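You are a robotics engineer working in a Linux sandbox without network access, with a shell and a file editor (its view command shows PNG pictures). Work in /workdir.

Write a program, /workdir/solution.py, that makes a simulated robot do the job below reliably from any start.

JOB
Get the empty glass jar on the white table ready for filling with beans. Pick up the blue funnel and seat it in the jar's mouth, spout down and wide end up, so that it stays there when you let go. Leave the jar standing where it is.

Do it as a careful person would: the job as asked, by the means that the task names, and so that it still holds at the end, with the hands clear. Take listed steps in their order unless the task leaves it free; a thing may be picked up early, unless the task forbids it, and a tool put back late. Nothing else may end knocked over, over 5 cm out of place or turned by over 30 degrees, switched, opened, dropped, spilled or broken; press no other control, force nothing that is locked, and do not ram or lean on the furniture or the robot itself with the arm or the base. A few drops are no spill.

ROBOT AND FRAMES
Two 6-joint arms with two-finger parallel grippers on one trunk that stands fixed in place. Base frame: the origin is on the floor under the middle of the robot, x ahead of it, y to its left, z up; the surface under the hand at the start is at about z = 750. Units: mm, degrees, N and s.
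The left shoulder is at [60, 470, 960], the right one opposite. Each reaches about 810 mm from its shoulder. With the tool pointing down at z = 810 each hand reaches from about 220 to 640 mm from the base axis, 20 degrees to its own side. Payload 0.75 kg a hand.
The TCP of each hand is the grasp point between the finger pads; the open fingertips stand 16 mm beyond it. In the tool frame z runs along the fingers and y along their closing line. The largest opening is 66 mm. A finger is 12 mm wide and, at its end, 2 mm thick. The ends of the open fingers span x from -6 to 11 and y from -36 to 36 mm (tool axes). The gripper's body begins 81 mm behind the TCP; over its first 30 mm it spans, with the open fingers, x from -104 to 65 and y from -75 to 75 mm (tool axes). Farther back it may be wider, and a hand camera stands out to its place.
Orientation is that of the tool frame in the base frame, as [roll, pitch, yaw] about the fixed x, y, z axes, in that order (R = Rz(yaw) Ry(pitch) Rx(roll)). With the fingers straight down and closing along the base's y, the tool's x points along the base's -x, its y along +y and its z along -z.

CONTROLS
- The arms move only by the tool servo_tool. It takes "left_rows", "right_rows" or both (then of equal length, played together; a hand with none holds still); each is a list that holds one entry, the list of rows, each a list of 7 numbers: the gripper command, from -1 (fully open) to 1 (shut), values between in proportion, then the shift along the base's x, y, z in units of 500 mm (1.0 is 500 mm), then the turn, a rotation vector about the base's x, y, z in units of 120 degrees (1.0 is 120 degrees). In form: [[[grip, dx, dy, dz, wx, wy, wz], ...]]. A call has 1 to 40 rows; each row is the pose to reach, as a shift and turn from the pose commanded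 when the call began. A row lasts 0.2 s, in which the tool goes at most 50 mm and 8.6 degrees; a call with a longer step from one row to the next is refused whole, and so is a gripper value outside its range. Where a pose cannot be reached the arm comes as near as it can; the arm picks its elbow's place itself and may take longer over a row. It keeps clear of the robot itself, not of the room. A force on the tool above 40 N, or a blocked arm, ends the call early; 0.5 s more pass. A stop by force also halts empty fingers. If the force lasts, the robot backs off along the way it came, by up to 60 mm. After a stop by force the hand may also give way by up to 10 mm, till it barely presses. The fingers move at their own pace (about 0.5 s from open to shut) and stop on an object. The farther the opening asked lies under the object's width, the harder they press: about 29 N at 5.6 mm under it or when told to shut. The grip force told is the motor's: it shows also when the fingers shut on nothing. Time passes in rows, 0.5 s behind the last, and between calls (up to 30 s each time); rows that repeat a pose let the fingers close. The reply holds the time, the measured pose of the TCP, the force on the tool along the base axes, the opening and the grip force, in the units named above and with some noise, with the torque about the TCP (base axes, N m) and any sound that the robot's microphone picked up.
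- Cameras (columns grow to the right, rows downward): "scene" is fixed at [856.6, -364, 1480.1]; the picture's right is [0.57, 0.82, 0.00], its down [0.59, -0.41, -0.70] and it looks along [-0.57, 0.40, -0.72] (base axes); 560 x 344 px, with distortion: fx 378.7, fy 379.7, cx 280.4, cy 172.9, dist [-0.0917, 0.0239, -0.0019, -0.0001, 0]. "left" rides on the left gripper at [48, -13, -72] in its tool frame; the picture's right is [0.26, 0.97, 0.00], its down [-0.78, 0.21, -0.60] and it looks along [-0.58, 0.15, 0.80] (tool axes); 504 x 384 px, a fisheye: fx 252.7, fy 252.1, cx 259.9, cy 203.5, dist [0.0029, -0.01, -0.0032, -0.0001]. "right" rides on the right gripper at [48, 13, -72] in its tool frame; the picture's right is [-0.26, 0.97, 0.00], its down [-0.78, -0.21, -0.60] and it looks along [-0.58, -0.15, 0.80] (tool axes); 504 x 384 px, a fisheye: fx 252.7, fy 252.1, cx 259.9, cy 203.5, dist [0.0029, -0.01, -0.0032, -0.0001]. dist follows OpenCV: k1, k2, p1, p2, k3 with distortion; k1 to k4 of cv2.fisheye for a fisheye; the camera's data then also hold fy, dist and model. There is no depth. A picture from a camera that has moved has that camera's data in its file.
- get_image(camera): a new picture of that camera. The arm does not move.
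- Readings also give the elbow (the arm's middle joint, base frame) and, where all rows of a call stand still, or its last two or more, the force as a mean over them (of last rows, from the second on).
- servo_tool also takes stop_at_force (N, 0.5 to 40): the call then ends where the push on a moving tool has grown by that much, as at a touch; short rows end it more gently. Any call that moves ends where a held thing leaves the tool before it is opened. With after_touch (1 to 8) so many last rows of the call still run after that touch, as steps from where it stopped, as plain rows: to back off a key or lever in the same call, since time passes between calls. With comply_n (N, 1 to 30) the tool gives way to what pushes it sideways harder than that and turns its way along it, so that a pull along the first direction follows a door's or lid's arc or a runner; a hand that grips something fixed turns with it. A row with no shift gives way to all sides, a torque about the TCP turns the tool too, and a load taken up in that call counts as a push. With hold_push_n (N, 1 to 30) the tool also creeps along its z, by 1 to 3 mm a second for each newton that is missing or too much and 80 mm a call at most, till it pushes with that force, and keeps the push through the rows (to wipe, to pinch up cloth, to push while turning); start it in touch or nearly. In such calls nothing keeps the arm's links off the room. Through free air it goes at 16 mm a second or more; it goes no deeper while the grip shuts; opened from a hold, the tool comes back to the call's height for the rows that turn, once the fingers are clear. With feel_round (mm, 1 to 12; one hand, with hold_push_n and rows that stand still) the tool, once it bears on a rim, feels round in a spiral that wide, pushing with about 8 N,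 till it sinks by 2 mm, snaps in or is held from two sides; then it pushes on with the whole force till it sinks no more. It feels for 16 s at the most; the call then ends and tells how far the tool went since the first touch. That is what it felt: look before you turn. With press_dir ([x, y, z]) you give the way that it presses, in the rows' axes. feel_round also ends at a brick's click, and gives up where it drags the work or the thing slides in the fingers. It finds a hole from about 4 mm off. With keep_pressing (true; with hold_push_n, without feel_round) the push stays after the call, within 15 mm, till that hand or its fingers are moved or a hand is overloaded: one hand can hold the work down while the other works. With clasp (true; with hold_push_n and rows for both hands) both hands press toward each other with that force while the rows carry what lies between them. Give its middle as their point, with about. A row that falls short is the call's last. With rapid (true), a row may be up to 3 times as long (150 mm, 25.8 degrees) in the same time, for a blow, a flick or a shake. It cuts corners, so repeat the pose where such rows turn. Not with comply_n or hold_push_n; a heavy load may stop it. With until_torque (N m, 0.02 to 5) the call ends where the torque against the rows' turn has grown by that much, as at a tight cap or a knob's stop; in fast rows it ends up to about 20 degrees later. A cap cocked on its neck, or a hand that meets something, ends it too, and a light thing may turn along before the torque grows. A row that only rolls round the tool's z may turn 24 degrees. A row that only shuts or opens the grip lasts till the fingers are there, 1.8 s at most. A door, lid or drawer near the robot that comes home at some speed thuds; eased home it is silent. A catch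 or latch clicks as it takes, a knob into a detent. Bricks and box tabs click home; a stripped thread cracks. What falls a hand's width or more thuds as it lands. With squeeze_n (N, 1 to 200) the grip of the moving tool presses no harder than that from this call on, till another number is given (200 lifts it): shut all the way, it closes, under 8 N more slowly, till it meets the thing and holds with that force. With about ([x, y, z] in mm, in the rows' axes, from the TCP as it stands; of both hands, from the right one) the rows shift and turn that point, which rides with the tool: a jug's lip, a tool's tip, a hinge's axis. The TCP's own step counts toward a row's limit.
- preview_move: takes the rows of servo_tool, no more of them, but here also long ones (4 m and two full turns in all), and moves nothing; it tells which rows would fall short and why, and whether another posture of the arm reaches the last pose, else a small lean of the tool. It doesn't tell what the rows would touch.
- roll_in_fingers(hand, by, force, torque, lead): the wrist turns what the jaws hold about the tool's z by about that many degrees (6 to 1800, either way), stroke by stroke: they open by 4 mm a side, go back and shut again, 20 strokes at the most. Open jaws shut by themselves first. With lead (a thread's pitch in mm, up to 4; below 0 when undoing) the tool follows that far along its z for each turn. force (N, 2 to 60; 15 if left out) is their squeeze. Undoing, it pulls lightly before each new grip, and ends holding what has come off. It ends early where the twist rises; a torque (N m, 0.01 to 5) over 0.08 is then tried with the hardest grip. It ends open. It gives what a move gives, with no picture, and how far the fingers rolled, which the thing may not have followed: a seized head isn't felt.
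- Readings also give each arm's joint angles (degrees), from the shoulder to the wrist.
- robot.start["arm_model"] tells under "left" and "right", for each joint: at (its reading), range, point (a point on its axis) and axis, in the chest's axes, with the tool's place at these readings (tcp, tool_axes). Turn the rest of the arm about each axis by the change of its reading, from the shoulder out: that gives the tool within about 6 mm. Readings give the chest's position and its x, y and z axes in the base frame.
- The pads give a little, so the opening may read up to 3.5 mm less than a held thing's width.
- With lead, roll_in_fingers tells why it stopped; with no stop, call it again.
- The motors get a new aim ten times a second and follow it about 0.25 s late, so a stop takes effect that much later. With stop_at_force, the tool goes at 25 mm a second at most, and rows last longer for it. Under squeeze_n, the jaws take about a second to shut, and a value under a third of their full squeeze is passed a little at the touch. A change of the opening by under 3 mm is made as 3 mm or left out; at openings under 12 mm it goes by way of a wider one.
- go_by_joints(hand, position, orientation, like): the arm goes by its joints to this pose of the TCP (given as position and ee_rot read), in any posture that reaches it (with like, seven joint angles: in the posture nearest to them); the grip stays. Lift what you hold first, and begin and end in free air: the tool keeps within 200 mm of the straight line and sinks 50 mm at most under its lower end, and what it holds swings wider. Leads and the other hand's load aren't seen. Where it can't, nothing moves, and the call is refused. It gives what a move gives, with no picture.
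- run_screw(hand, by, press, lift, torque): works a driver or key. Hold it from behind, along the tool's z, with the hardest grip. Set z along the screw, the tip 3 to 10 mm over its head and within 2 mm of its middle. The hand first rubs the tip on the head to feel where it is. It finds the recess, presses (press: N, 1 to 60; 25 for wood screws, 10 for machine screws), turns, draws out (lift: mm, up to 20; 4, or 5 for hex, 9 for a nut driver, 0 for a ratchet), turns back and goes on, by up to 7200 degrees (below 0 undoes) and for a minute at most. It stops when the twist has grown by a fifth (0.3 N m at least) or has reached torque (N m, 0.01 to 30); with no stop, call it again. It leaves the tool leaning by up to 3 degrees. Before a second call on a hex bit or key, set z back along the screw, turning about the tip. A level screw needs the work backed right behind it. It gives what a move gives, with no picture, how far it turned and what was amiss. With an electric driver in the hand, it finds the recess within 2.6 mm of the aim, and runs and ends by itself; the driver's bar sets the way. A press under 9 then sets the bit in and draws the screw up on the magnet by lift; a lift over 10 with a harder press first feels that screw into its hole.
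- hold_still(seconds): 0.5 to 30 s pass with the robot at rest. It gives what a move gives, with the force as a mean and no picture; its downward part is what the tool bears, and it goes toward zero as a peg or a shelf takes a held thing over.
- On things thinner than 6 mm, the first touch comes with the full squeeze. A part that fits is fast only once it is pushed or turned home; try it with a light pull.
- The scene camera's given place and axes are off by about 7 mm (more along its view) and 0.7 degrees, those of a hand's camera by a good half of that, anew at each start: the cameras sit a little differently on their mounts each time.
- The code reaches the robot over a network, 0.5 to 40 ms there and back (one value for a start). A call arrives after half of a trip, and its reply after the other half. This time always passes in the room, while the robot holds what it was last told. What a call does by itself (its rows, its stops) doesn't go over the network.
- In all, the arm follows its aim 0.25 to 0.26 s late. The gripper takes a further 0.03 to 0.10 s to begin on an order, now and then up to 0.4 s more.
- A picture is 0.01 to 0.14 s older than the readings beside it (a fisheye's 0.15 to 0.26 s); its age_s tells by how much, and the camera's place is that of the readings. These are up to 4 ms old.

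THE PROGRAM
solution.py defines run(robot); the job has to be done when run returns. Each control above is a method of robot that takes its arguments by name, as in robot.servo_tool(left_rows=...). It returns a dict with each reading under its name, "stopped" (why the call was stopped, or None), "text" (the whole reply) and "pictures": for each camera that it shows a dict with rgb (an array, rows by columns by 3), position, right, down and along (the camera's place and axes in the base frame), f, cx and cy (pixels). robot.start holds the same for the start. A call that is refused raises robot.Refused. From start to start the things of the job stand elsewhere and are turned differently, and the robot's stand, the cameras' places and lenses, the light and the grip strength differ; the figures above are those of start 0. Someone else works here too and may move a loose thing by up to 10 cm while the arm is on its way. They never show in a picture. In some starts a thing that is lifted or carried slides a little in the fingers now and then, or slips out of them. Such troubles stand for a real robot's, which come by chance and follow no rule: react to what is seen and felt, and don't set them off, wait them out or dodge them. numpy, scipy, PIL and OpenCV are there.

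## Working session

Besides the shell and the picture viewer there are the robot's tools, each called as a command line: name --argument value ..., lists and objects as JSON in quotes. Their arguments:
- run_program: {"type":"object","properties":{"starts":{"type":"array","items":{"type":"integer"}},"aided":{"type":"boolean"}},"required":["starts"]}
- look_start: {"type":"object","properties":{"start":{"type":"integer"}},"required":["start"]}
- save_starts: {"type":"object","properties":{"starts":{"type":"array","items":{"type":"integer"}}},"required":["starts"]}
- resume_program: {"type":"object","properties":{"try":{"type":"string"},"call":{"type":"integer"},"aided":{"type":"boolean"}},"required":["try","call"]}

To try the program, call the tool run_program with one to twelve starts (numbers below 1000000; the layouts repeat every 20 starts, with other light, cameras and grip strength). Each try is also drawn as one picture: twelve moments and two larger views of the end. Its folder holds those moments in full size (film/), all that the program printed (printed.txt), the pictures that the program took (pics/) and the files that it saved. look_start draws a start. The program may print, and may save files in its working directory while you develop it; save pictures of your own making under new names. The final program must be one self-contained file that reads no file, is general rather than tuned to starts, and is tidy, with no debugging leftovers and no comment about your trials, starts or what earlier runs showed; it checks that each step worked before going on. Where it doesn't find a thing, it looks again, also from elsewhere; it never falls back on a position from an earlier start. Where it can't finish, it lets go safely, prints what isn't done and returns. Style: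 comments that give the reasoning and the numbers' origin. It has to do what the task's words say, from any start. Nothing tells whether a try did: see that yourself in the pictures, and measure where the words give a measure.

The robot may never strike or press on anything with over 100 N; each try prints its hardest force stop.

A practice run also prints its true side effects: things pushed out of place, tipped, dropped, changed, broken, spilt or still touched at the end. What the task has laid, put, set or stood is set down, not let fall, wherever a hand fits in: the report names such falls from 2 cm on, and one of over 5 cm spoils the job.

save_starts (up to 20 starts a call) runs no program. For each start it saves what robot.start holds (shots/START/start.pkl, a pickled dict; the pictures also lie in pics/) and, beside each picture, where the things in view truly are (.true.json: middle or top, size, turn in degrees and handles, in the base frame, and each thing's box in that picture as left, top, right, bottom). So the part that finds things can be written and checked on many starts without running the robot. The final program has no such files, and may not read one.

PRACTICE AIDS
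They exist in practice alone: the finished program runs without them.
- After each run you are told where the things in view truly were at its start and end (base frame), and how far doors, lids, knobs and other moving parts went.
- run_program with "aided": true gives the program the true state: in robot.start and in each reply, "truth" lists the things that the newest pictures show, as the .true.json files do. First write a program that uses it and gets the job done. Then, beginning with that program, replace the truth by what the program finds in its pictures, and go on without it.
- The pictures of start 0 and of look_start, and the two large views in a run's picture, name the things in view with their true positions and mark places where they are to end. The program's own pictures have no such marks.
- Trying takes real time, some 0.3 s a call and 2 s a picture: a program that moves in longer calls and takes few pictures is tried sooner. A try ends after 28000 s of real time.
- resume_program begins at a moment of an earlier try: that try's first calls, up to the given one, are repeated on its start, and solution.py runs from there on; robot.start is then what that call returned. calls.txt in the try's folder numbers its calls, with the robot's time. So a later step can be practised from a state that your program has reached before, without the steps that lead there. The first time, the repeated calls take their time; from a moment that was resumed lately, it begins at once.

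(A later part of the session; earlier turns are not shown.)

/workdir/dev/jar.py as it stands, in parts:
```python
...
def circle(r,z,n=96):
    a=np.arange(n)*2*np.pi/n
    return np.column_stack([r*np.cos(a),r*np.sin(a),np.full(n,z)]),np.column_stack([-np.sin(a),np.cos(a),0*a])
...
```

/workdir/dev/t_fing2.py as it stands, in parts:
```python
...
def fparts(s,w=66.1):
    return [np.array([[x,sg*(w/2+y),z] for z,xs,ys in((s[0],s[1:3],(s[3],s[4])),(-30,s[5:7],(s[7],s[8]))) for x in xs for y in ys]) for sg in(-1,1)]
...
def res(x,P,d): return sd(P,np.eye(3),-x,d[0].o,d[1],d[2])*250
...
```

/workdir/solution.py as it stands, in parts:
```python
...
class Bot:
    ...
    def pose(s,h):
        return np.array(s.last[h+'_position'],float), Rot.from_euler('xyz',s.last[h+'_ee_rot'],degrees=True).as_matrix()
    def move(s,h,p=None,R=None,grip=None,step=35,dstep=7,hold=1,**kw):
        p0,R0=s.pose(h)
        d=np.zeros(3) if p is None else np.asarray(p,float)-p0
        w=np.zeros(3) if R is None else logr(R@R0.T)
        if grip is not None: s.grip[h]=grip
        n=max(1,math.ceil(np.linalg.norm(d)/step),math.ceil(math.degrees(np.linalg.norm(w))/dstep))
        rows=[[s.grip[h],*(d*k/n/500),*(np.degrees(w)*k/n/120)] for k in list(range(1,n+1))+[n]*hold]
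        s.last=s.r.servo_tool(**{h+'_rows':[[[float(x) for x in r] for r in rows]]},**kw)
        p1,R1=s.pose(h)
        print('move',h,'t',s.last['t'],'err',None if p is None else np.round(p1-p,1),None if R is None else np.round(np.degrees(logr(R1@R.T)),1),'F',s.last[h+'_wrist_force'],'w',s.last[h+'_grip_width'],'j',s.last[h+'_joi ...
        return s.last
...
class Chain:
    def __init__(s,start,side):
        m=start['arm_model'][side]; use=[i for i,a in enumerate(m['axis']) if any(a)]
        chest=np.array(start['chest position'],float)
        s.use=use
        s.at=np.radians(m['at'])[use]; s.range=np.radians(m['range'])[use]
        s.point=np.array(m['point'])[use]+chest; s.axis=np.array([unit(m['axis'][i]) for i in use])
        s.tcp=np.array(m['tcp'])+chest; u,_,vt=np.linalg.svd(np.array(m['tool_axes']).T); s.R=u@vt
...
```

```bash
cd /workdir/dev; python3 - <<'EOF'
src=open('t_fing2.py').read()
a,b=src.split("X=np.array([least_squares(res,np.zeros(3)")
exec(a)
S=np.array([16,-4.3,5.3,-0.3,1.7,-17,15,2,18.5])
import itertools
def fit(d,S):
    P=fparts(S); g=[np.array(x,float) for x in itertools.product((-6,-3,0,3,6),repeat=3)]
    g.sort(key=lambda x:np.minimum(abs(res(x,P,d)),4).mean())
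    return min((least_squares(res,x,args=(P,d),loss='cauchy',f_scale=1) for x in g[:3]),key=lambda r:r.cost)
R=[fit(d,S) for d in D]; good=[(abs(r.fun)<1).mean()>0.9 for r in R]; print([round((abs(r.fun)<1).mean(),2) for r in R])
X=np.array([r.x for r,g in zip(R,good) if g]); D=[d for d,g in zip(D,good) if g]
from scipy.sparse import lil_matrix
def resall(z):
    P=fparts(z[:9]); X=z[9:].reshape(-1,3)
    return np.concatenate([res(x,P,d) for x,d in zip(X,D)]+[X.ravel()*0.1,(z[:9]-S)*[9,.02,.02,.02,.02,.02,.02,.02,.02]])
sp=lil_matrix((sum(len(d[2]) for d in D)+3*len(D)+9,9+3*len(D))); sp[:,:9]=1; k=0
for i,d in enumerate(D): sp[k:k+len(d[2]),9+3*i:12+3*i]=1; k+=len(d[2])
for i in range(3*len(D)): sp[k+i,9+i]=1
r=least_squares(resall,np.r_[S,X.ravel()],jac_sparsity=sp,loss='cauchy',f_scale=0.7,max_nfev=150)
print(r.x[:9],np.median(abs(r.fun))); X=r.x[9:].reshape(-1,3); L=np.array([d[3]=='left' for d in D]); print(len(X),X[L].mean(0),X[~L].mean(0),X.std(0))
print(np.corrcoef(np.c_[X,[d[5]-d[0].o for d in D]].T)[:3,3:])
EOF
```

```text
[np.float64(1.0), np.float64(0.92), np.float64(1.0), np.float64(1.0), np.float64(0.57), np.float64(0.71), np.float64(0.97), np.float64(0.96), np.float64(0.73), np.float64(0.78), np.float64(1.0), np.float64(0.97), np.float64(0.53), np.float64(0.77), np.float64(0.99), np.float64(0.95), np.float64(0.99), np.float64(0.8), np.float64(0.91), np.float64(0.76), np.float64(0.99), np.float64(0.71), np.float64(0.96), np.float64(0.98), np.float64(0.88), np.float64(0.73), np.float64(0.79), np.float64(0.97), np.float64(0.91), np.float64(0.81), np.float64(0.85), np.float64(0.73), np.float64(0.97), np.float64(0.93), np.float64(0.73), np.float64(0.84), np.float64(0.97), np.float64(0.76), np.float64(0.63), np.float64(0.71)]
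[ 14.94  -3.99   5.65  -0.65   1.28 -18.47  15.32   2.96  18.82] 0.15498536957524178
20 [-1.7  -0.86 -0.64] [-0.34  0.5  -2.74] [3.13 2.45 3.48]
[[-0.25 -0.21  0.3 ]
 [ 0.11  0.24 -0.14]
 [ 0.31  0.14 -0.4 ]]
```

```bash
cd /workdir/dev; cat > p0_head.py <<'EOF'
"""Seat the blue funnel in the mouth of the glass jar.

Units are mm and radians; angles written as numbers are in degrees.  A pose is a 4 x 4 matrix.
"""
import itertools
import math

import cv2
import numpy as np
from scipy.ndimage import gaussian_filter, map_coordinates
from scipy.optimize import least_squares
from scipy.spatial import cKDTree
from scipy.spatial.transform import Rotation

DEG = math.pi / 180
UP = np.array([0.0, 0.0, 1.0])
TABLE_Z = 750.0


# ------------------------------------------------------------------------------------ geometry

def unit(v):
    v = np.asarray(v, float)
    return v / (np.linalg.norm(v, axis=-1, keepdims=True) + 1e-12)


def turn(vector):
    """Rotation matrix of a rotation vector."""
    return cv2.Rodrigues(np.asarray(vector, float))[0]


def turn_vector(matrix):
    return Rotation.from_matrix(matrix).as_rotvec()


def swing(a, b):
    """The smallest rotation that takes direction a to direction b."""
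    return turn(unit(np.cross(a, b)) * angle(a, b))


def angle(a, b):
    return math.atan2(np.linalg.norm(np.cross(a, b)), np.dot(a, b))


def pose(axes, origin):
    matrix = np.eye(4)
    matrix[:3, :3], matrix[:3, 3] = axes, origin
    return matrix


def place(frame, points):
    return np.asarray(points, float) @ frame[:3, :3].T + frame[:3, 3]


def shifted(frame, shift):
    return pose(frame[:3, :3], frame[:3, 3] + shift)


def nudged(frame, x):
    """The frame shifted by x[:3] (mm) and turned about its origin by x[3:] (degrees)."""
    return pose(turn(x[3:] * DEG) @ frame[:3, :3], frame[:3, 3] + x[:3])


def gap(a, b):
    """Shift and rotation vector from pose a to pose b."""
    return b[:3, 3] - a[:3, 3], turn_vector(b[:3, :3] @ a[:3, :3].T)


def ring(radius, z, count):
    a = np.arange(count) * 2 * math.pi / count
    return np.column_stack([radius * np.cos(a), radius * np.sin(a), np.full(count, float(z))])

EOF
cat > p1_view.py <<'EOF'

# ------------------------------------------------------------------------------------ pictures

class View:
    """A picture with its camera.  Colours are divided by the table's white, which takes out
    the brightness and the colour cast."""

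    def __init__(self, picture):
        u, _, vt = np.linalg.svd(np.column_stack([picture[k] for k in ("right", "down", "along")]))
        self.axes = u @ vt
        self.origin = np.array(picture["position"], float)
        self.focal = np.array([picture["f"], picture.get("fy", picture["f"])])
        self.centre = np.array([picture["cx"], picture["cy"]])
        self.dist = np.array(picture.get("dist", np.zeros(5)), float)
        self.fisheye = picture.get("model") == "fisheye"
        rgb = np.asarray(picture["rgb"], np.float32)
        light = rgb.sum(2)
        white = (light >= np.percentile(light, 60)) & (rgb.min(2) > 0.7 * rgb.max(2))
        self.rgb = rgb / np.median(rgb[white] if white.any() else rgb.reshape(-1, 3) + 1, 0)
        self.size = np.array(light.shape[::-1])

    def project(self, points):
        x, y, z = np.moveaxis((np.asarray(points, float) - self.origin) @ self.axes, -1, 0)
        k = self.dist
        if self.fisheye:
            r = np.hypot(x, y) + 1e-9
            t = np.minimum(np.arctan2(r, z), 1.5)
            s = t * np.polyval([*k[3::-1], 1], t * t) / r
            return np.stack([x * s, y * s], -1) * self.focal + self.centre
        x, y = x / np.maximum(z, 1), y / np.maximum(z, 1)
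        r2 = np.minimum(x * x + y * y, 2)
        s = np.polyval([k[4], k[1], k[0], 1], r2)
        return np.stack([x * s + 2 * k[2] * x * y + k[3] * (r2 + 2 * x * x),
                         y * s + 2 * k[3] * x * y + k[2] * (r2 + 2 * y * y)],
                        -1) * self.focal + self.centre

    def rays(self, pixels):
        p = (np.asarray(pixels, float).reshape(-1, 2) - self.centre) / self.focal
        if self.fisheye:
            t = r = np.linalg.norm(p, axis=1) + 1e-9
            for _ in range(8):
                t = r / np.polyval([*self.dist[3::-1], 1], t * t)
            rays = np.column_stack([p * (np.sin(t) / r)[:, None], np.cos(t)])
        else:
            p = cv2.undistortPoints(p[:, None], np.eye(3), self.dist)[:, 0]
            rays = unit(np.column_stack([p, np.ones(len(p))]))
        return rays @ self.axes.T

    def on_level(self, pixels, z):
        """Where the rays of these pixels come down to height z."""
        rays = self.rays(pixels)
        return self.origin + rays * ((z - self.origin[2]) / np.minimum(rays[:, 2:], -1e-3))

    def outline(self, mask, channel):
        """Sub-pixel points of a dark region's outer edge, where it stands against a light ground.
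        Where a finger or another dark thing borders on it, the edge may not be its own."""
        image = cv2.GaussianBlur(self.rgb[..., channel], (0, 0), 0.6)
        steps = np.arange(-3, 4.01, 0.25)
        found = [np.zeros((0, 2))]
        for contour in cv2.findContours(mask.astype(np.uint8), cv2.RETR_EXTERNAL,
                                        cv2.CHAIN_APPROX_NONE)[0]:
            points = contour[:, 0].astype(float)
            if len(points) < 20:
                continue
            outward = unit(np.roll(points, -3, 0) - np.roll(points, 3, 0))[:, ::-1] * [-1, 1]
            across = sample(image, points[:, None] + steps[:, None] * outward[:, None])
            inner, outer = across[:, :3].mean(1), across[:, -3:].mean(1)
            half_way = steps[0] + 0.25 * ((across < (inner + outer)[:, None] / 2).sum(1) - 0.5)
            clear = (outer > 0.55) & (outer - inner > 0.15)
            found.append((points + half_way[:, None] * outward)[clear])
        return np.vstack(found)


def sample(image, pixels):
    return map_coordinates(image, [pixels[..., 1], pixels[..., 0]], order=1)


class Outline:
    """Edge pixels, laid on a flat picture plane that faces them, where convex solids have
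    convex silhouettes."""

    def __init__(self, view, pixels):
        rays = view.rays(pixels)
        self.origin, self.scale = view.origin, view.focal[0]
        self.axes = swing(UP, unit(rays.mean(0)))
        self.points = self.flat(rays)

    def flat(self, rays):
        rays = rays @ self.axes
        return self.scale * rays[:, :2] / np.maximum(rays[:, 2:], 0.2 * np.abs(rays).max(1)[:, None])

    def misses(self, solids, frame):
        """Signed distance (pixels) of each edge point from the silhouette of the convex solids."""
        distances = []
        for solid in solids:
            corners = self.flat(place(frame, solid) - self.origin)
            hull = corners[cv2.convexHull(corners.astype(np.float32), returnPoints=False)[:, 0]]
            normals = unit(np.roll(hull, -1, 0) - hull)[:, ::-1] * [1, -1]
            distances.append((self.points @ normals.T - (normals * hull).sum(1)).max(1))
        return np.min(distances, 0)

EOF
cat > p4_arm.py <<'EOF'

# ------------------------------------------------------------------------------------ the arms

FULL_OPENING = 66.0
FINGER_TIP = 16.0
# A finger's end, from its outline in the hand cameras: (z, least x, most x, inner y, outer y),
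# y counted from the pad's face.
FINGER_SECTIONS = [(FINGER_TIP, -4.0, 5.6, -0.65, 1.3), (-29.0, -18.5, 15.3, 3.0, 18.8)]
# Half the angle by which a joint's command has to turn back before the joint follows (friction).
JOINT_SLACK = np.array([0.15, 0.9, 0.45, 0.12, 0.2, 0.2]) * DEG


def about_y(a):
    c, s, o = np.cos(a), np.sin(a), np.zeros_like(a)
    return np.moveaxis(np.array([[c, o, s], [o, o + 1, o], [-s, o, c]]), (0, 1), (-2, -1))


def about_z(a):
    c, s, o = np.cos(a), np.sin(a), np.zeros_like(a)
    return np.moveaxis(np.array([[c, -s, o], [s, c, o], [o, o, o + 1]]), (0, 1), (-2, -1))


def finger_solids(opening):
    return [np.array([(x, side * (opening / 2 + y), z) for z, x0, x1, y0, y1 in FINGER_SECTIONS
                      for x in (x0, x1) for y in (y0, y1)]) for side in (-1, 1)]


class Trouble(Exception):
    """A step did not work; the job goes on with a fresh look at the table."""


class Arm:
    """One arm with its gripper and camera.  Joint angles here are geometric, alike for both arms:
    bearing, upper arm from the vertical, elbow bend, forearm roll, wrist bend, hand roll."""

    def __init__(self, robot, side, readings):
        self.robot, self.side, self.readings = robot, side, readings
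        model = robot.start["arm_model"][side]
        shoulder, elbow, wrist = np.array(model["point"], float)[[1, 3, 5]]
        self.shoulder = shoulder + robot.start["chest position"]
        self.upper, self.fore = np.linalg.norm(elbow - shoulder), np.linalg.norm(wrist - elbow)
        self.hand = np.linalg.norm(model["tcp"] - wrist)
        self.slack = np.zeros(6)        # where in its slack each joint's command stands
        self.grip = -1.0
        camera = np.array(robot.start["pictures"][side]["position"], float)
        self.mount = place(np.linalg.inv(self.tool), camera)     # the camera in the tool frame
        self.mount_proof = 0

    @property
    def tool(self):
        axes = Rotation.from_euler("xyz", self.readings[self.side + "_ee_rot"], degrees=True)
        return pose(axes.as_matrix(), self.readings[self.side + "_position"])

    @property
    def opening(self):
        return self.readings[self.side + "_grip_width"]

    def joints(self, tool):
        """Joint angles for a pose or a stack of poses, elbow up and wrist bent downward."""
        to_wrist = tool[..., :3, 3] - self.hand * tool[..., :3, 2] - self.shoulder
        span = np.linalg.norm(to_wrist, axis=-1)
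        bend = np.arccos(np.clip((span ** 2 - self.upper ** 2 - self.fore ** 2)
                                 / (2 * self.upper * self.fore), -1, 1))
        bearing = np.arctan2(to_wrist[..., 1], to_wrist[..., 0])
        lean = (np.arccos(to_wrist[..., 2] / span)
                - np.arctan2(self.fore * np.sin(bend), self.upper + self.fore * np.cos(bend)))
        m = np.swapaxes(about_z(bearing) @ about_y(lean + bend), -1, -2) @ tool[..., :3, :3]
        return np.stack([bearing, lean, bend, np.arctan2(m[..., 1, 2], m[..., 0, 2]),
                         np.arccos(np.clip(m[..., 2, 2], -1, 1)),
                         np.arctan2(m[..., 2, 1], -m[..., 2, 0])], -1)

    def tool_at(self, q):
        upper = about_z(q[0]) @ about_y(q[1])
        fore = upper @ about_y(q[2])
        axes = fore @ about_z(q[3]) @ about_y(q[4]) @ about_z(q[5])
        return pose(axes, self.shoulder + self.upper * upper[:, 2] + self.fore * fore[:, 2]
                    + self.hand * axes[:, 2])

    def strain(self, tools):
        """Cost of poses: 0 in the middle of the joints' ranges, 1 for each joint at its last
        usable angle, infinite beyond.  The usable angles keep some degrees off the joints' stops,
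        off the stretched elbow and off the straight wrist, where the arm is hard to steer."""
        q = self.joints(tools) / DEG
        last = np.array([[-120, -85, 20, -150, 14, -166], [120, 77, 155, 150, 120, 166]])
        easy = np.array([[-90, -40, 45, -60, 40, -120], [90, 65, 130, 60, 100, 120]])
        over = np.maximum(((q[..., None, :] - easy) / (last - easy)).max(-2), 0)
        return np.where(over.max(-1) > 1, np.inf, (over ** 2).sum(-1))

    def play(self, path, **options):
        """Run through these joint angles, a row each.  Each joint's command leads by its slack in
        the way that the joint goes, else a joint that turns back would stay behind by 2 cm."""
        start = self.joints(self.tool)
        origin, slack, before, rows = self.tool_at(start), self.slack, start, []
        lead, last = np.zeros(6), origin
        for q in path:
            slack = np.clip(slack + 12 * (q - before), -JOINT_SLACK, JOINT_SLACK)
            lead, before = slack - self.slack, q
            aim = self.tool_at(q + lead)
            shift, spin = gap(last, aim)
            count = math.ceil(max(np.linalg.norm(shift) / 48, np.linalg.norm(spin) / DEG / 8.3, 1))
            for share in np.arange(1, count + 1) / count:
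                row = gap(origin, nudged(last, np.r_[shift, spin / DEG] * share))
                rows.append([self.grip, *(row[0] / 500).tolist(), *(row[1] / DEG / 120).tolist()])
            last = aim
        reply = self.robot.servo_tool(**{self.side + "_rows": [rows + rows[-1:]]}, **options)
        self.readings.update(reply)
        behind = before - self.joints(self.tool)
        self.slack = np.clip(self.slack + lead + behind, -JOINT_SLACK, JOINT_SLACK)
        print(f"  play {self.side} t {reply['t']} n {len(rows)} miss", np.round(gap(self.tool_at(before), self.tool)[0], 1), "w", self.opening, "F", reply[self.side + "_wrist_force"], reply["stopped"] or "")  # DEBUG
        if reply["stopped"]:
            raise Trouble(f"the {self.side} arm was stopped: {reply['stopped']}")

    def travel(self, goal, pace=38.0):
        """A long move with all joints in step, which keeps them within their ranges."""
        aim = self.joints(goal)
        while True:
            start = self.joints(self.tool)
            way = [self.tool_at(q) for q in np.linspace(start, aim, 12)]
            steps = [gap(a, b) for a, b in zip(way, way[1:])]
            count = math.ceil(11 * max(max(np.linalg.norm(s) / pace, np.linalg.norm(r) / DEG / 7)
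                                       for s, r in steps) + 1e-6)
            self.play(np.linspace(start, aim, count + 1)[1:23])     # under half a turn a call
            if count <= 22:
                return

    def move(self, goal, pace=20.0, within=1.5):
        """A straight move, repeated until the reading is that near to the goal."""
        for _ in range(4):
            start = self.tool
            shift, spin = gap(start, goal)
            if np.linalg.norm(shift) < within and np.linalg.norm(spin) < max(1, within / 2) * DEG:
                return
            count = min(math.ceil(max(np.linalg.norm(shift) / pace, np.linalg.norm(spin) / DEG / 5)), 25)
            self.play([self.joints(nudged(start, np.r_[shift, spin / DEG] * share))
                       for share in np.arange(1, count + 1) / count])

    def set_fingers(self, opening, **options):
        self.grip = float(np.clip(1 - 2 * opening / FULL_OPENING, -1, 1))
        self.play([self.joints(self.tool)] * 2, **options)

    def look(self):
        picture = self.robot.get_image(camera=self.side)["pictures"][self.side]
        view = View(picture)
        self.find_mount(view)
        view.origin = place(self.tool, self.mount)
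        LOG.append(dict(cam=self.side, pic=picture, tool=self.tool, opening=self.opening, mount=self.mount, t=self.readings["t"]))  # DEBUG
        return view

    def find_mount(self, view):
        """The camera sits some 3 mm off its stated place along each axis; the outlines of the
        open fingers tell by how much.  The picture that shows most of them counts."""
        if self.opening < FULL_OPENING - 3 or self.mount_proof > 220:
            return
        tool, solids = self.tool, finger_solids(self.opening)
        view.origin = place(tool, self.mount)
        tips = view.project(place(tool, [(0, side * self.opening / 2, 10) for side in (-1, 1)]))
        edge = view.outline(cv2.GaussianBlur(view.rgb[..., 2], (0, 0), 0.6) < 0.4, 2)
        edge = edge[np.linalg.norm(edge[:, None] - tips, axis=2).min(1) < 55]
        if len(edge) < 120:
            return
        outline = Outline(view, edge)

        def misses(offset):
            return outline.misses(solids, shifted(tool, -tool[:3, :3] @ offset))

        guesses = sorted(itertools.product((-7.0, -3.5, 0.0, 3.5, 7.0), repeat=3),
                         key=lambda offset: np.minimum(np.abs(misses(offset)), 4).mean())
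        fit = min((least_squares(misses, guess, loss="cauchy") for guess in guesses[:3]),
                  key=lambda result: result.cost)
        proof = np.sum(np.abs(fit.fun) < 1)
        print("  mount", self.side, np.round(self.mount + fit.x, 1), proof, len(edge))  # DEBUG
        if proof > max(self.mount_proof, 150) and np.abs(fit.x).max() < 14:
            self.mount, self.mount_proof = self.mount + fit.x, proof

EOF
cat > p2_funnel.py <<'EOF'

# ------------------------------------------------------------------------------------ the funnel
# Its frame: origin in the middle of the rim, z out of the wide end, x toward the smaller tab.
# The shape is measured from close pictures.

FUNNEL_PROFILE = [(43.5, 0.0), (38.6, -23.7), (14.4, -50.7), (11.2, -72.0)]     # (radius, z)
FUNNEL_RADIUS, FUNNEL_HEIGHT = FUNNEL_PROFILE[0][0], -FUNNEL_PROFILE[-1][1]
TAB_CORNERS = [[(-36, 23.3), (-60.8, 19.2), (-63.3, 16.2), (-65.7, 4)],         # (x, half width)
               [(36, 22.2), (51.1, 18.8), (53.6, 15.8), (55.6, 4)]]
FUNNEL_SOLIDS = ([np.vstack([ring(*a, 48), ring(*b, 48)])
                  for a, b in zip(FUNNEL_PROFILE, FUNNEL_PROFILE[1:])]
                 + [np.array([(x, side * y, z) for x, y in tab for side in (-1, 1) for z in (0, -1.5)])
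                    for tab in TAB_CORNERS])
FUNNEL_POINTS = np.vstack(FUNNEL_SOLIDS)


def blue_mask(view):
    """Against the table's white the funnel reads about (0.29, 0.43, 0.48); greys read alike in all
    three.  The threshold is half of the funnel's lead of green and blue over red."""
    red, green, blue = np.moveaxis(cv2.GaussianBlur(view.rgb, (0, 0), 0.8), -1, 0)
    return ((green + blue) / 2 - red > 0.075) & (blue > green - 0.02) & (green - red > 0.6 * (blue - green))


def silhouette(view, solids, frame):
    mask = np.zeros(view.rgb.shape[:2], np.uint8)
    for solid in solids:
        corners = np.round(view.project(place(frame, solid)) * 8).astype(np.int32)
        cv2.fillConvexPoly(mask, cv2.convexHull(corners), 1, cv2.LINE_8, 3)
    return mask > 0


def fit_funnel(outline, guess, tilt_trust=0.1):
    """Pose whose silhouette runs through the outline.  Leaving the guess costs as much as
    tilt_trust pixels of one edge point per degree, which settles what the outline leaves open."""
    weights = np.array([0.02, 0.02, 0.02, tilt_trust, tilt_trust, 0.05])

    def misses(x, scale):
        miss = outline.misses(FUNNEL_SOLIDS, nudged(guess, x))
        return np.r_[np.sign(miss) * scale * np.sqrt(np.log1p((miss / scale) ** 2)), x * weights]

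    x = np.zeros(6)
    for scale in (8.0, 2.5, 1.0):
        x = least_squares(misses, x, args=(scale,), max_nfev=15, xtol=1e-3, ftol=1e-3).x
    frame = nudged(guess, x)
    return frame, np.mean(np.abs(outline.misses(FUNNEL_SOLIDS, frame)) < 1.5)

EOF
cat > e3.py <<'EOF'
import pickle
LOG=[]
np.set_printoptions(precision=1,suppress=True,linewidth=170)
TAPER=10*DEG
def grasp_frame(psi,tau,side,depth=14.0):
    er=np.array([math.cos(psi),math.sin(psi),0]); t=np.cross(UP,er)
    w=-UP*math.cos(TAPER)-er*math.sin(TAPER); n=er*math.cos(TAPER)-UP*math.sin(TAPER)
    y=side*n; x0=np.cross(y,w)
    z=w*math.cos(tau)-x0*math.sin(tau); x=np.cross(y,z)   # tau>0: camera below
    c=er*(FUNNEL_RADIUS-0.7)+w*depth/2
    return pose(np.column_stack([x,y,z]),c-z*(FINGER_TIP-depth/2/math.cos(tau)))
def track(view,guess,trust=0.1):
    m=blue_mask(view); near=cv2.dilate(silhouette(view,FUNNEL_SOLIDS,guess).astype(np.uint8),np.ones((31,31)))>0
    e=view.outline(m&near,0)
    f,q=fit_funnel(Outline(view,e[::2]),guess,trust)
    print('  funnel',f[:3,3],'axis',f[:3,2]/DEG,'yaw',round(math.atan2(f[1,0],f[0,0])/DEG),'q',round(q,2),len(e)); LOG[-1]['funnel']=f
    return f
def run(robot):
    try: go(robot)
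    finally: pickle.dump(LOG,open('log.pkl','wb'))
def go(robot):
    T={t['name']:t for t in robot.start['truth']}
    rd=dict(robot.start); arms={s:Arm(robot,s,rd) for s in('left','right')}
    for a in arms.values(): print(a.joints(a.tool)/DEG,gap(a.tool,a.tool_at(a.joints(a.tool))))
    Rf=about_z(T['funnel']['yaw']*DEG); F=pose(Rf,np.array([*T['funnel']['centre'][:2],822])+Rf@[5,0,0]); J=np.array([*T['glass jar']['centre'][:2],862.])
    best=None
    for a in arms.values():
      for tau in np.arange(25,56,5)*DEG:
        for side in(-1,1):
            G0=grasp_frame(90*DEG,tau,side)
            seats=np.array([pose(about_z(g),J+[0,0,25]) for g in np.arange(0,360,5)*DEG])
            c=a.strain(seats@G0)+a.strain(np.array([shifted(s,[0,0,70]) for s in seats])@G0); k=np.argmin(c)
            for psi in np.r_[45:136:5,225:316:5]*DEG:
                G=grasp_frame(psi,tau,side); cost=c[k]+a.strain(F@G)+a.strain(shifted(F@G,[0,0,130]))+tau
                if best is None or cost<best[0]: best=(cost,a,tau,side,psi,G,seats[k]@G0@np.linalg.inv(G))
    cost,a,tau,side,psi,G,seat=best; print(cost,a.side,tau/DEG,side,psi/DEG,a.joints(F@G)/DEG,a.joints(seat@G)/DEG)
    o=arms['left' if a.side=='right' else 'right']; q=o.joints(o.tool); q[0]=0; q[1:]=np.array([0,90,0,90,0])*DEG; o.travel(o.tool_at(q))
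    a.travel(shifted(F@G,[0,0,130])); F=track(a.look(),F)
    a.set_fingers(36)
    for h in(70,35):
        a.move(shifted(F@G,[0,0,h])); F=track(a.look(),F)
    a.move(F@G,pace=10); F=track(a.look(),F); print('off',gap(a.tool,F@G)[0])
    a.move(F@G,pace=10)
    a.set_fingers(0); F=track(a.look(),F)
    H=np.linalg.inv(a.tool)@F; print('in hand',gap(np.linalg.inv(G),H)[0],gap(np.linalg.inv(G),H)[1]/DEG)
    a.move(shifted(a.tool,[0,0,135]),within=5); F=track(a.look(),a.tool@H)
    H=np.linalg.inv(a.tool)@F; print('in hand',gap(np.linalg.inv(G),H)[0],gap(np.linalg.inv(G),H)[1]/DEG)
    Hi=np.linalg.inv(H)
    a.travel(shifted(seat@Hi,[0,0,75]))
    for h in(70,35,8):
        a.move(shifted(seat@Hi,[0,0,h]),pace=10); F=track(a.look(),a.tool@H)
    LOG.append(dict(cam='scene',pic=robot.get_image(camera='scene')['pictures']['scene']))
    a.set_fingers(30); F=track(a.look(),F)
    a.move(shifted(a.tool,[0,0,70]),within=5); F=track(a.look(),F)
    r=robot.get_image(camera='scene'); print(r['truth']); LOG.append(dict(cam='scene',pic=r['pictures']['scene']))
EOF
cat p0_head.py p1_view.py p2_funnel.py p4_arm.py e3.py > ../solution.py
```

```text
(no output)
```

run_program --starts '[1,0]' --aided true

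```text
start 1: the program ran to its end; ended at 41 s after 40 calls; force stops 0; side effects: none; picture: runs/004_start1/film.png
truly, at the start (base frame, mm): funnel middle [345.0, 0.0, 786.0], turned 61.0 degrees; glass jar middle [410.0, -179.0, 806.0], turned -139.0 degrees
truly, at the end (base frame, mm): funnel middle [410.0, -175.0, 856.0], turned -51.0 degrees; glass jar middle [410.0, -179.0, 806.0], turned -139.0 degrees; bowl middle [571.0, -185.0, 779.0], turned -90.0 degrees; sponge middle [365.0, 516.0, 766.0]; bowl middle [525.0, 515.0, 779.0], turned -90.0 degrees; glass stopper middle [552.0, -463.0, 772.0], turned -90.0 degrees
[-0.3 -4.3  0.1]
  play right t 20.4 n 1 miss [-0.7  0.3 -2.8] w 36.0 F [14.3, 14.8, -6.3] 
  play right t 21.4 n 1 miss [ 0.3 -0.3 -1. ] w 36.0 F [12.6, 13.7, -6.5] 
  play right t 22.7 n 2 miss [0.4 0.3 0.4] w 2.2 F [13.1, 15.0, -0.1] 
  funnel [353.3   7.3 829. ] axis [ 4.  -5.1 56.9] yaw 58 q 0.94 306
in hand [-1.2 -2.4 -2.3] [-3.5 -0.4  2.8]
  play right t 24.9 n 7 miss [4.6 3.4 0.6] w 2.2 F [-1.6, -1.6, -9.2] 
  play right t 25.8 n 1 miss [2.2 3.  5.3] w 2.2 F [10.3, 11.2, -2.6] 
  play right t 26.8 n 1 miss [-0.5  0.1  0.5] w 2.2 F [15.2, 16.2, 0.2] 
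  funnel [352.2   7.3 963.7] axis [ 2.9 -5.3 57. ] yaw 58 q 0.88 194
in hand [-0.8 -2.  -1.7] [-3.  -0.8  2.2]
  play right t 31.2 n 18 miss [-0.6  1.  11.2] w 2.2 F [11.6, 12.3, -0.5] 
  play right t 32.3 n 2 miss [-1.8 -0.7  0.9] w 2.2 F [9.8, 14.6, 0.4] 
  play right t 33.2 n 1 miss [ 0.1 -0.6  0.8] w 2.2 F [-9.1, -8.9, -2.2] 
  funnel [ 409.6 -179.9  958. ] axis [-1.9 -0.3 57.3] yaw -56 q 0.73 389
  play right t 34.9 n 4 miss [-1.6  0.3  1.4] w 2.2 F [2.2, 1.7, 6.7] 
  play right t 35.8 n 1 miss [-0.6 -0.9 -0.6] w 2.2 F [-9.0, -9.3, -0.6] 
  funnel [ 408.9 -180.1  921.4] axis [-1.1 -0.4 57.3] yaw -55 q 0.76 428
  play right t 37.2 n 3 miss [-0.1 -0.5 -0.2] w 2.2 F [0.2, 2.1, 6.2] 
  funnel [ 409.6 -179.6  894.5] axis [-1.4 -0.2 57.3] yaw -56 q 0.56 572
  play right t 39.1 n 2 miss [ 0.  -0.   0.1] w 30.2 F [-1.6, -2.7, -1.3] 
  funnel [ 407.4 -178.   888.2] axis [-8.9 11.8 55.4] yaw -70 q 0.25 630
  play right t 40.8 n 4 miss [ 0.4 -0.2 -2.1] w 30.2 F [0.5, -0.9, -9.7] 
  funnel [ 407.  -180.4  889.2] axis [-2.6 -3.  57.2] yaw -51 q 0.94 242
[{'name': 'funnel', 'centre': [410.0, -175.0, 856.0], 'size': [121.0, 87.0, 72.0], 'yaw': -51.0, 'tilt': 4, 'foot_top_z': [815.0, 896.0]}, {'name': 'glass jar', 'centre': [410.0, -179.0, 806.0], 'size': [110.0, 110.0, 112.0], 'yaw': -139.0, 'tilt': 0, 'foot_top_z': [750.0, 862.0]}, {'name': 'bowl', 'centre': [571.0, -185.0, 779.0], 'size': [136.0, 136.0, 58.0], 'yaw': -90.0, 'tilt': 0, 'foot_top_z': [750.0, 808.0]}, {'name': 'sponge', 'centre': [365.0, 516.0, 766.0], 'corners': [[418.0, 529.0, 753.0], [333.0, 560.0, 753.0], [313.0, 503.0, 753.0], [397.0, 473.0, 767.0]], 'top_z': 782.0}, {'name': 'bowl', 'centre': [525.0, 515.0, 779.0], 'size': [136.0, 136.0, 58.0], 'yaw': -90.0, 'tilt': 0, 'foot_top_z': [750.0, 808.0]}, {'name':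 'glass stopper', 'centre': [552.0, -463.0, 772.0], 'size': [83.0, 83.0, 44.0], 'yaw': -90.0, 'tilt': 0, 'foot_top_z': [750.0, 794.0]}]

start 0: the program crashed; ended at 20 s after 18 calls; force stops 1, the hardest at 40 N; side effects: none; picture: runs/004_start0/film.png
truly, at the start (base frame, mm): funnel middle [512.0, 107.0, 786.0], turned -13.0 degrees; glass jar middle [482.0, -170.0, 806.0], turned 25.0 degrees; bowl middle [652.0, -222.0, 779.0], turned -90.0 degrees; glass stopper middle [552.0, -413.0, 772.0], turned -90.0 degrees
truly, at the end (base frame, mm): funnel middle [516.0, 111.0, 786.0], turned -15.0 degrees; glass jar middle [482.0, -170.0, 806.0], turned 25.0 degrees; sponge middle [365.0, 566.0, 766.0]; bowl middle [652.0, -222.0, 779.0], turned -90.0 degrees; bowl middle [525.0, 565.0, 779.0], turned -90.0 degrees
t 6.4 n 11 miss [ -0.9  -1.  -11.4] w 66.1 F [-14.5, -23.0, 1.7] 
  mount right [ 48.    9.5 -74.5] 192 266
  funnel [514.4 107.7 824.5] axis [ 1.1 -1.7 57.3] yaw -12 q 0.97 115
  play right t 7.9 n 2 miss [0.2 2.3 1.3] w 36.1 F [-0.1, 0.3, 3.3] 
  play right t 9.2 n 3 miss [-0.8 -3.7 -6.8] w 36.1 F [3.7, 6.4, 4.0] 
  play right t 10.2 n 1 miss [-1.7 -2.2 -7.7] w 36.1 F [-10.2, -14.7, 2.5] 
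  play right t 11.1 n 1 miss [-0.9  1.9  2.7] w 36.1 F [-11.1, -19.9, 1.1] 
  play right t 12.1 n 1 miss [0.6 0.1 0.3] w 36.1 F [5.4, 10.0, 2.7] 
  funnel [516.  104.7 824.2] axis [ 1.4 -1.9 57.2] yaw -13 q 0.94 249
  play right t 13.3 n 2 miss [-1.1  0.6 -0. ] w 36.1 F [3.2, 6.7, 4.7] 
  funnel [513.6 103.4 824. ] axis [ 0.7 -1.9 57.3] yaw -13 q 0.77 402
  play right t 15.0 n 4 miss [-3.4 -0.8 -3.4] w 36.1 F [-4.1, -8.8, 6.0] 
  play right t 15.9 n 1 miss [-1.6 -0.4 -3.2] w 36.1 F [-12.9, -19.9, 8.2] 
  play right t 16.9 n 1 miss [1.7 1.7 4.4] w 36.1 F [-12.5, -18.9, 6.3] 
  play right t 17.9 n 1 miss [2.3 1.8 5. ] w 36.1 F [3.0, 7.0, 0.0] 
  funnel [520.4 106.4 822.8] axis [-0.8 -2.1 57.3] yaw -47 q 0.5 321
off [-19.7   3.1  -6.3]
  play right t 19.5 n 7 miss [17.4 16.7 -2.8] w 36.1 F [-16.6, -33.7, 8.4] 
  play right t 20.2 n 3 miss [17.5 18.   0.7] w 36.1 F [4.3, 10.6, -0.7] stopped in row 1 (right hand): the force on the tool passed its limit at 40 N (the readings are from after the stop); the commanded pose is now the measured one
Traceback (most recent call last):
  File "solution.py", line 412, in run
    try: go(robot)
         ~~^^^^^^^
  File "solution.py", line 436, in go
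    a.move(F@G,pace=10)
    ~~~~~~^^^^^^^^^^^^^
  File "solution.py", line 353, in move
    self.play([self.joints(nudged(start, np.r_[shift, spin / DEG] * share))
    ~~~~~~~~~^^^^^^^^^^^^^^^^^^^^^^^^^^^^^^^^^^^^^^^^^^^^^^^^^^^^^^^^^^^^^^
  File "solution.py", line 330, in play
    raise Trouble(f"the {self.side} arm was stopped: {reply['stopped']}")
<run_path>.Trouble: the right arm was stopped: stopped in row 1 (right hand): the force on the tool passed its limit at 40 N (the readings are from after the stop); the commanded pose is now the measured one
```

```bash
cd /workdir/dev; cat > show.py <<'EOF'
import sys,pickle
for f in ('p0_head','p1_view','p2_funnel','p3_jar','p4_arm'):
    try: exec(open(f'/workdir/dev/{f}.py').read())
    except FileNotFoundError: pass
np.set_printoptions(precision=1,suppress=True,linewidth=170)
def getview(e):
    v=View(e['pic'])
    if 'tool' in e: v.origin=place(e['tool'],e['mount'])
    return v
def draw(e,label=''):
    v=getview(e); im=np.clip(v.rgb[:,:,::-1]*190,0,255).astype(np.uint8).copy()
    if e.get('funnel') is not None:
        m=silhouette(v,FUNNEL_SOLIDS,e['funnel']).astype(np.uint8)
        cv2.drawContours(im,cv2.findContours(m,cv2.RETR_EXTERNAL,cv2.CHAIN_APPROX_NONE)[0],-1,(0,0,255),1)
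    if e.get('jar') is not None:
        for u in v.project(place(e['jar'],JAR_POINTS))[::2]: cv2.circle(im,tuple(np.round(u).astype(int)),0,(0,200,0),-1)
    cv2.putText(im,label,(5,22),0,0.7,(0,0,255),2)
    return cv2.resize(im,(504,384)) if im.shape[:2]!=(384,504) else im
def sheet(ims,out,cols=3,scale=1.0):
    ims=ims+[np.zeros_like(ims[0])]*(-len(ims)%cols)
    im=np.vstack([np.hstack(ims[r:r+cols]) for r in range(0,len(ims),cols)])
    cv2.imwrite(out,cv2.resize(im,None,fx=scale,fy=scale,interpolation=cv2.INTER_AREA))
def load(run):
    import glob
    return pickle.load(open(sorted(glob.glob(f'/workdir/runs/{run}/log.pkl'))[-1],'rb'))
if __name__=='__main__':
    ims=[]
    for a in sys.argv[1:]:
        run,_,idx=a.partition(':'); L=load(run)
        for i in (eval(f'[{idx}]') if idx else range(len(L))): ims.append(draw(L[i],f'{run[-7:]} {i} {L[i]["cam"]}'))
    sheet(ims,'/workdir/v/z.png',4 if len(ims)>6 else 3,0.75 if len(ims)>6 else 0.9)
EOF
python3 show.py 004_start1:0,2,4,5,6,7,8,11 004_start0:0,1,2,3; head -8 ../runs/004_start0/printed.txt | cut -c1-200;  head -22 ../runs/004_start1/printed.txt | cut -c1-200
```

```text
[-60.   25.   54.6  -0.  101.1 -60. ] (array([ 0., -0.,  0.]), array([-0., -0.,  0.]))
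[50.5 20.4 69.3  0.1 90.9 50.4] (array([0., 0., 0.]), array([ 0., -0.,  0.]))
1.576323122269344 right 55.0 -1 300.0 [ 56.   72.1  42.2 -62.6  29.6  90.9] [ 15.6  55.3  62.3  60.   72.  -99.4]
  play left t 3.4 n 12 miss [-0.2 -1.2  3.3] w 66.1 F [12.3, -1.6, 6.6] 
  play right t 6.4 n 11 miss [ -0.9  -1.  -11.4] w 66.1 F [-14.5, -23.0, 1.7] 
  mount right [ 48.    9.5 -74.5] 192 266
  funnel [514.4 107.7 824.5] axis [ 1.1 -1.7 57.3] yaw -12 q 0.97 115
  play right t 7.9 n 2 miss [0.2 2.3 1.3] w 36.1 F [-0.1, 0.3, 3.3] 
[-61.   32.8  46.2   0.  101.7 -60.9] (array([ 0., -0.,  0.]), array([-0., -0., -0.]))
[ 49.    9.1  67.6   0.1 103.8  49. ] (array([0., 0., 0.]), array([-0.,  0.,  0.]))
0.4363323129985824 right 25.0 -1 280.0 [ 48.1  50.4  70.5  27.4  42.2 -38.4] [ 52.   26.   98.3 -32.9  53.9 118.5]
  play left t 3.8 n 14 miss [0.6 0.2 4.1] w 66.0 F [14.6, -1.5, 6.5] 
  play right t 7.2 n 13 miss [ -2.   -3.2 -10.3] w 66.0 F [-14.5, -14.3, -2.0] 
  mount right [ 47.6  12.9 -70.3] 246 260
  funnel [347.5  14.5 826.5] axis [ 0.5 -2.3 57.2] yaw 61 q 1.0 247
  play right t 8.6 n 2 miss [1.9 2.  1.2] w 36.0 F [-2.5, -2.1, 3.3] 
  play right t 9.9 n 3 miss [ 0.8 -4.9 -6.6] w 36.0 F [2.9, 2.7, 6.0] 
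  play right t 11.0 n 1 miss [-2.  -0.4 -3. ] w 36.0 F [-1.4, -2.2, -4.1] 
  play right t 11.9 n 1 miss [ 0.2  0.4 -0.6] w 36.0 F [-5.7, -4.8, -5.7] 
  funnel [348.7  11.8 827.6] axis [ 0.4 -2.  57.3] yaw 60 q 0.97 296
  play right t 13.1 n 2 miss [-1.4 -2.3 -0.1] w 36.0 F [2.2, 3.6, 5.3] 
  play right t 14.1 n 1 miss [-2.4 -2.4 -4.6] w 36.0 F [-9.5, -10.6, 3.1] 
  play right t 15.0 n 1 miss [-0.2  0.  -1.1] w 36.0 F [-13.5, -14.9, 0.3] 
  funnel [349.3  10.4 826.9] axis [ 0.3 -2.5 57.2] yaw 60 q 0.87 339
  play right t 16.6 n 4 miss [-1.  -0.5 -2.6] w 36.0 F [4.4, 5.3, 4.4] 
  play right t 17.5 n 1 miss [-0.6 -1.2 -2. ] w 36.0 F [-4.6, -3.0, -7.5] 
  play right t 18.5 n 1 miss [1.1 0.7 1.4] w 36.0 F [-4.0, -4.1, -5.8] 
  play right t 19.4 n 1 miss [0.4 1.  0.4] w 36.0 F [10.5, 11.7, -5.1] 
  funnel [349.8   8.1 827.3] axis [-0.2 -3.2 57.2] yaw 59 q 0.55 611
off [-0.3 -4.3  0.1]
```

View /workdir/v/z.png

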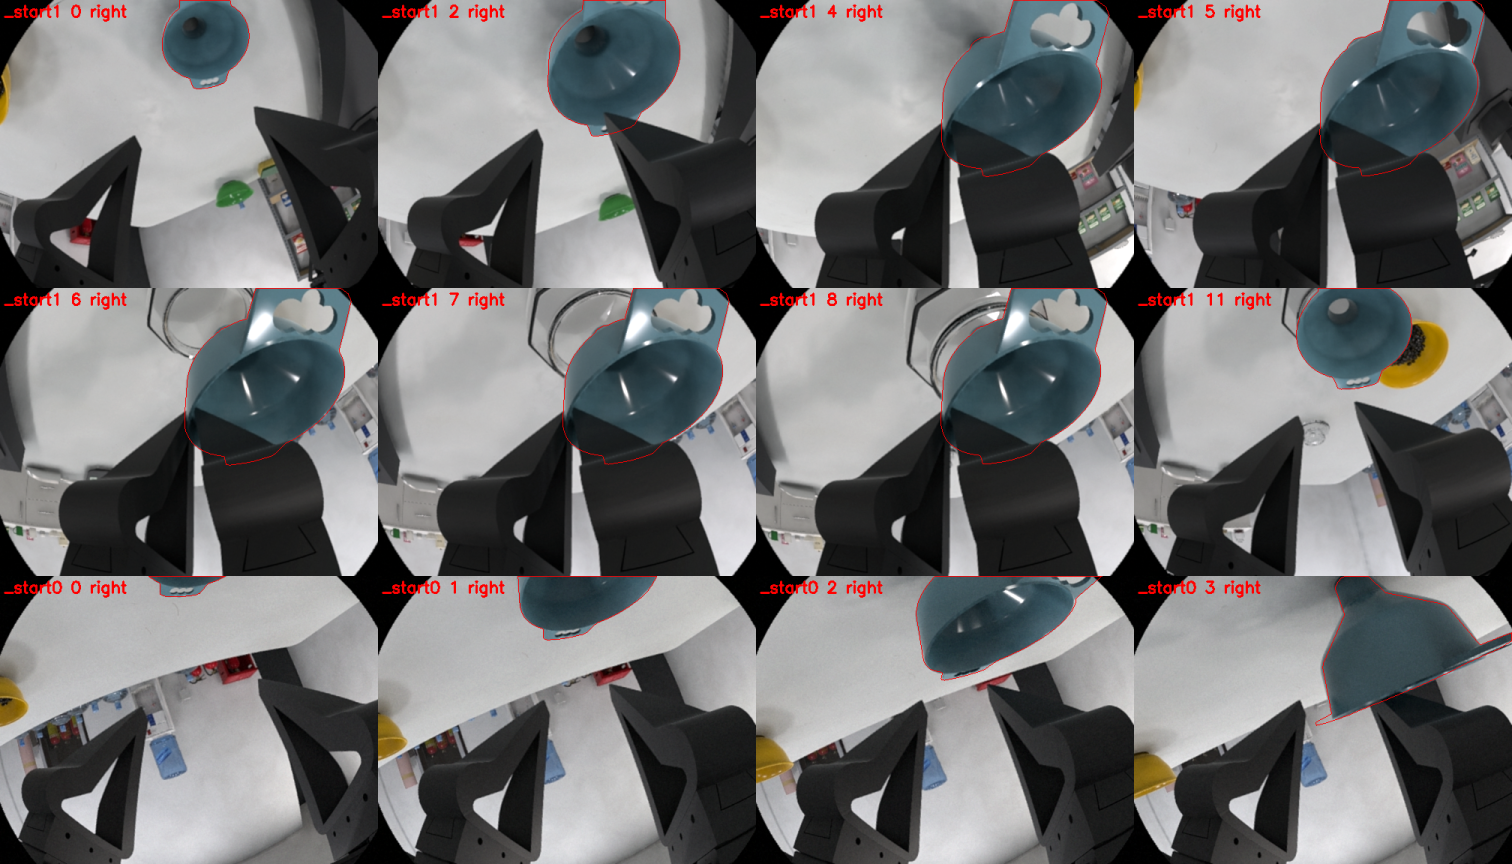

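save_starts --starts '[20,21,22,23,24,25,26,27,28,29,30,31,32,33,34,35,36,37,38,39]'

```text
shots/20: start.pkl, pics/000_scene.true.json, pics/000_right.true.json, pics/000_left.true.json
shots/21: start.pkl, pics/000_scene.true.json, pics/000_right.true.json, pics/000_left.true.json
shots/22: start.pkl, pics/000_scene.true.json, pics/000_right.true.json, pics/000_left.true.json
shots/23: start.pkl, pics/000_scene.true.json, pics/000_right.true.json, pics/000_left.true.json
shots/24: start.pkl, pics/000_scene.true.json, pics/000_right.true.json, pics/000_left.true.json
shots/25: start.pkl, pics/000_scene.true.json, pics/000_right.true.json, pics/000_left.true.json
shots/26: start.pkl, pics/000_scene.true.json, pics/000_right.true.json, pics/000_left.true.json
shots/27: start.pkl, pics/000_scene.true.json, pics/000_right.true.json, pics/000_left.true.json
shots/28: start.pkl, pics/000_scene.true.json, pics/000_right.true.json, pics/000_left.true.json
shots/29: start.pkl, pics/000_scene.true.json, pics/000_right.true.json, pics/000_left.true.json
shots/30: start.pkl, pics/000_scene.true.json, pics/000_right.true.json, pics/000_left.true.json
shots/31: start.pkl, pics/000_scene.true.json, pics/000_right.true.json, pics/000_left.true.json
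shots/32: start.pkl, pics/000_scene.true.json, pics/000_right.true.json, pics/000_left.true.json
shots/33: start.pkl, pics/000_scene.true.json, pics/000_right.true.json, pics/000_left.true.json
shots/34: start.pkl, pics/000_scene.true.json, pics/000_right.true.json, pics/000_left.true.json
shots/35: start.pkl, pics/000_scene.true.json, pics/000_right.true.json, pics/000_left.true.json
shots/36: start.pkl, pics/000_scene.true.json, pics/000_right.true.json, pics/000_left.true.json
shots/37: start.pkl, pics/000_scene.true.json, pics/000_right.true.json, pics/000_left.true.json
shots/38: start.pkl, pics/000_scene.true.json, pics/000_right.true.json, pics/000_left.true.json
shots/39: start.pkl, pics/000_scene.true.json, pics/000_right.true.json, pics/000_left.true.json
```

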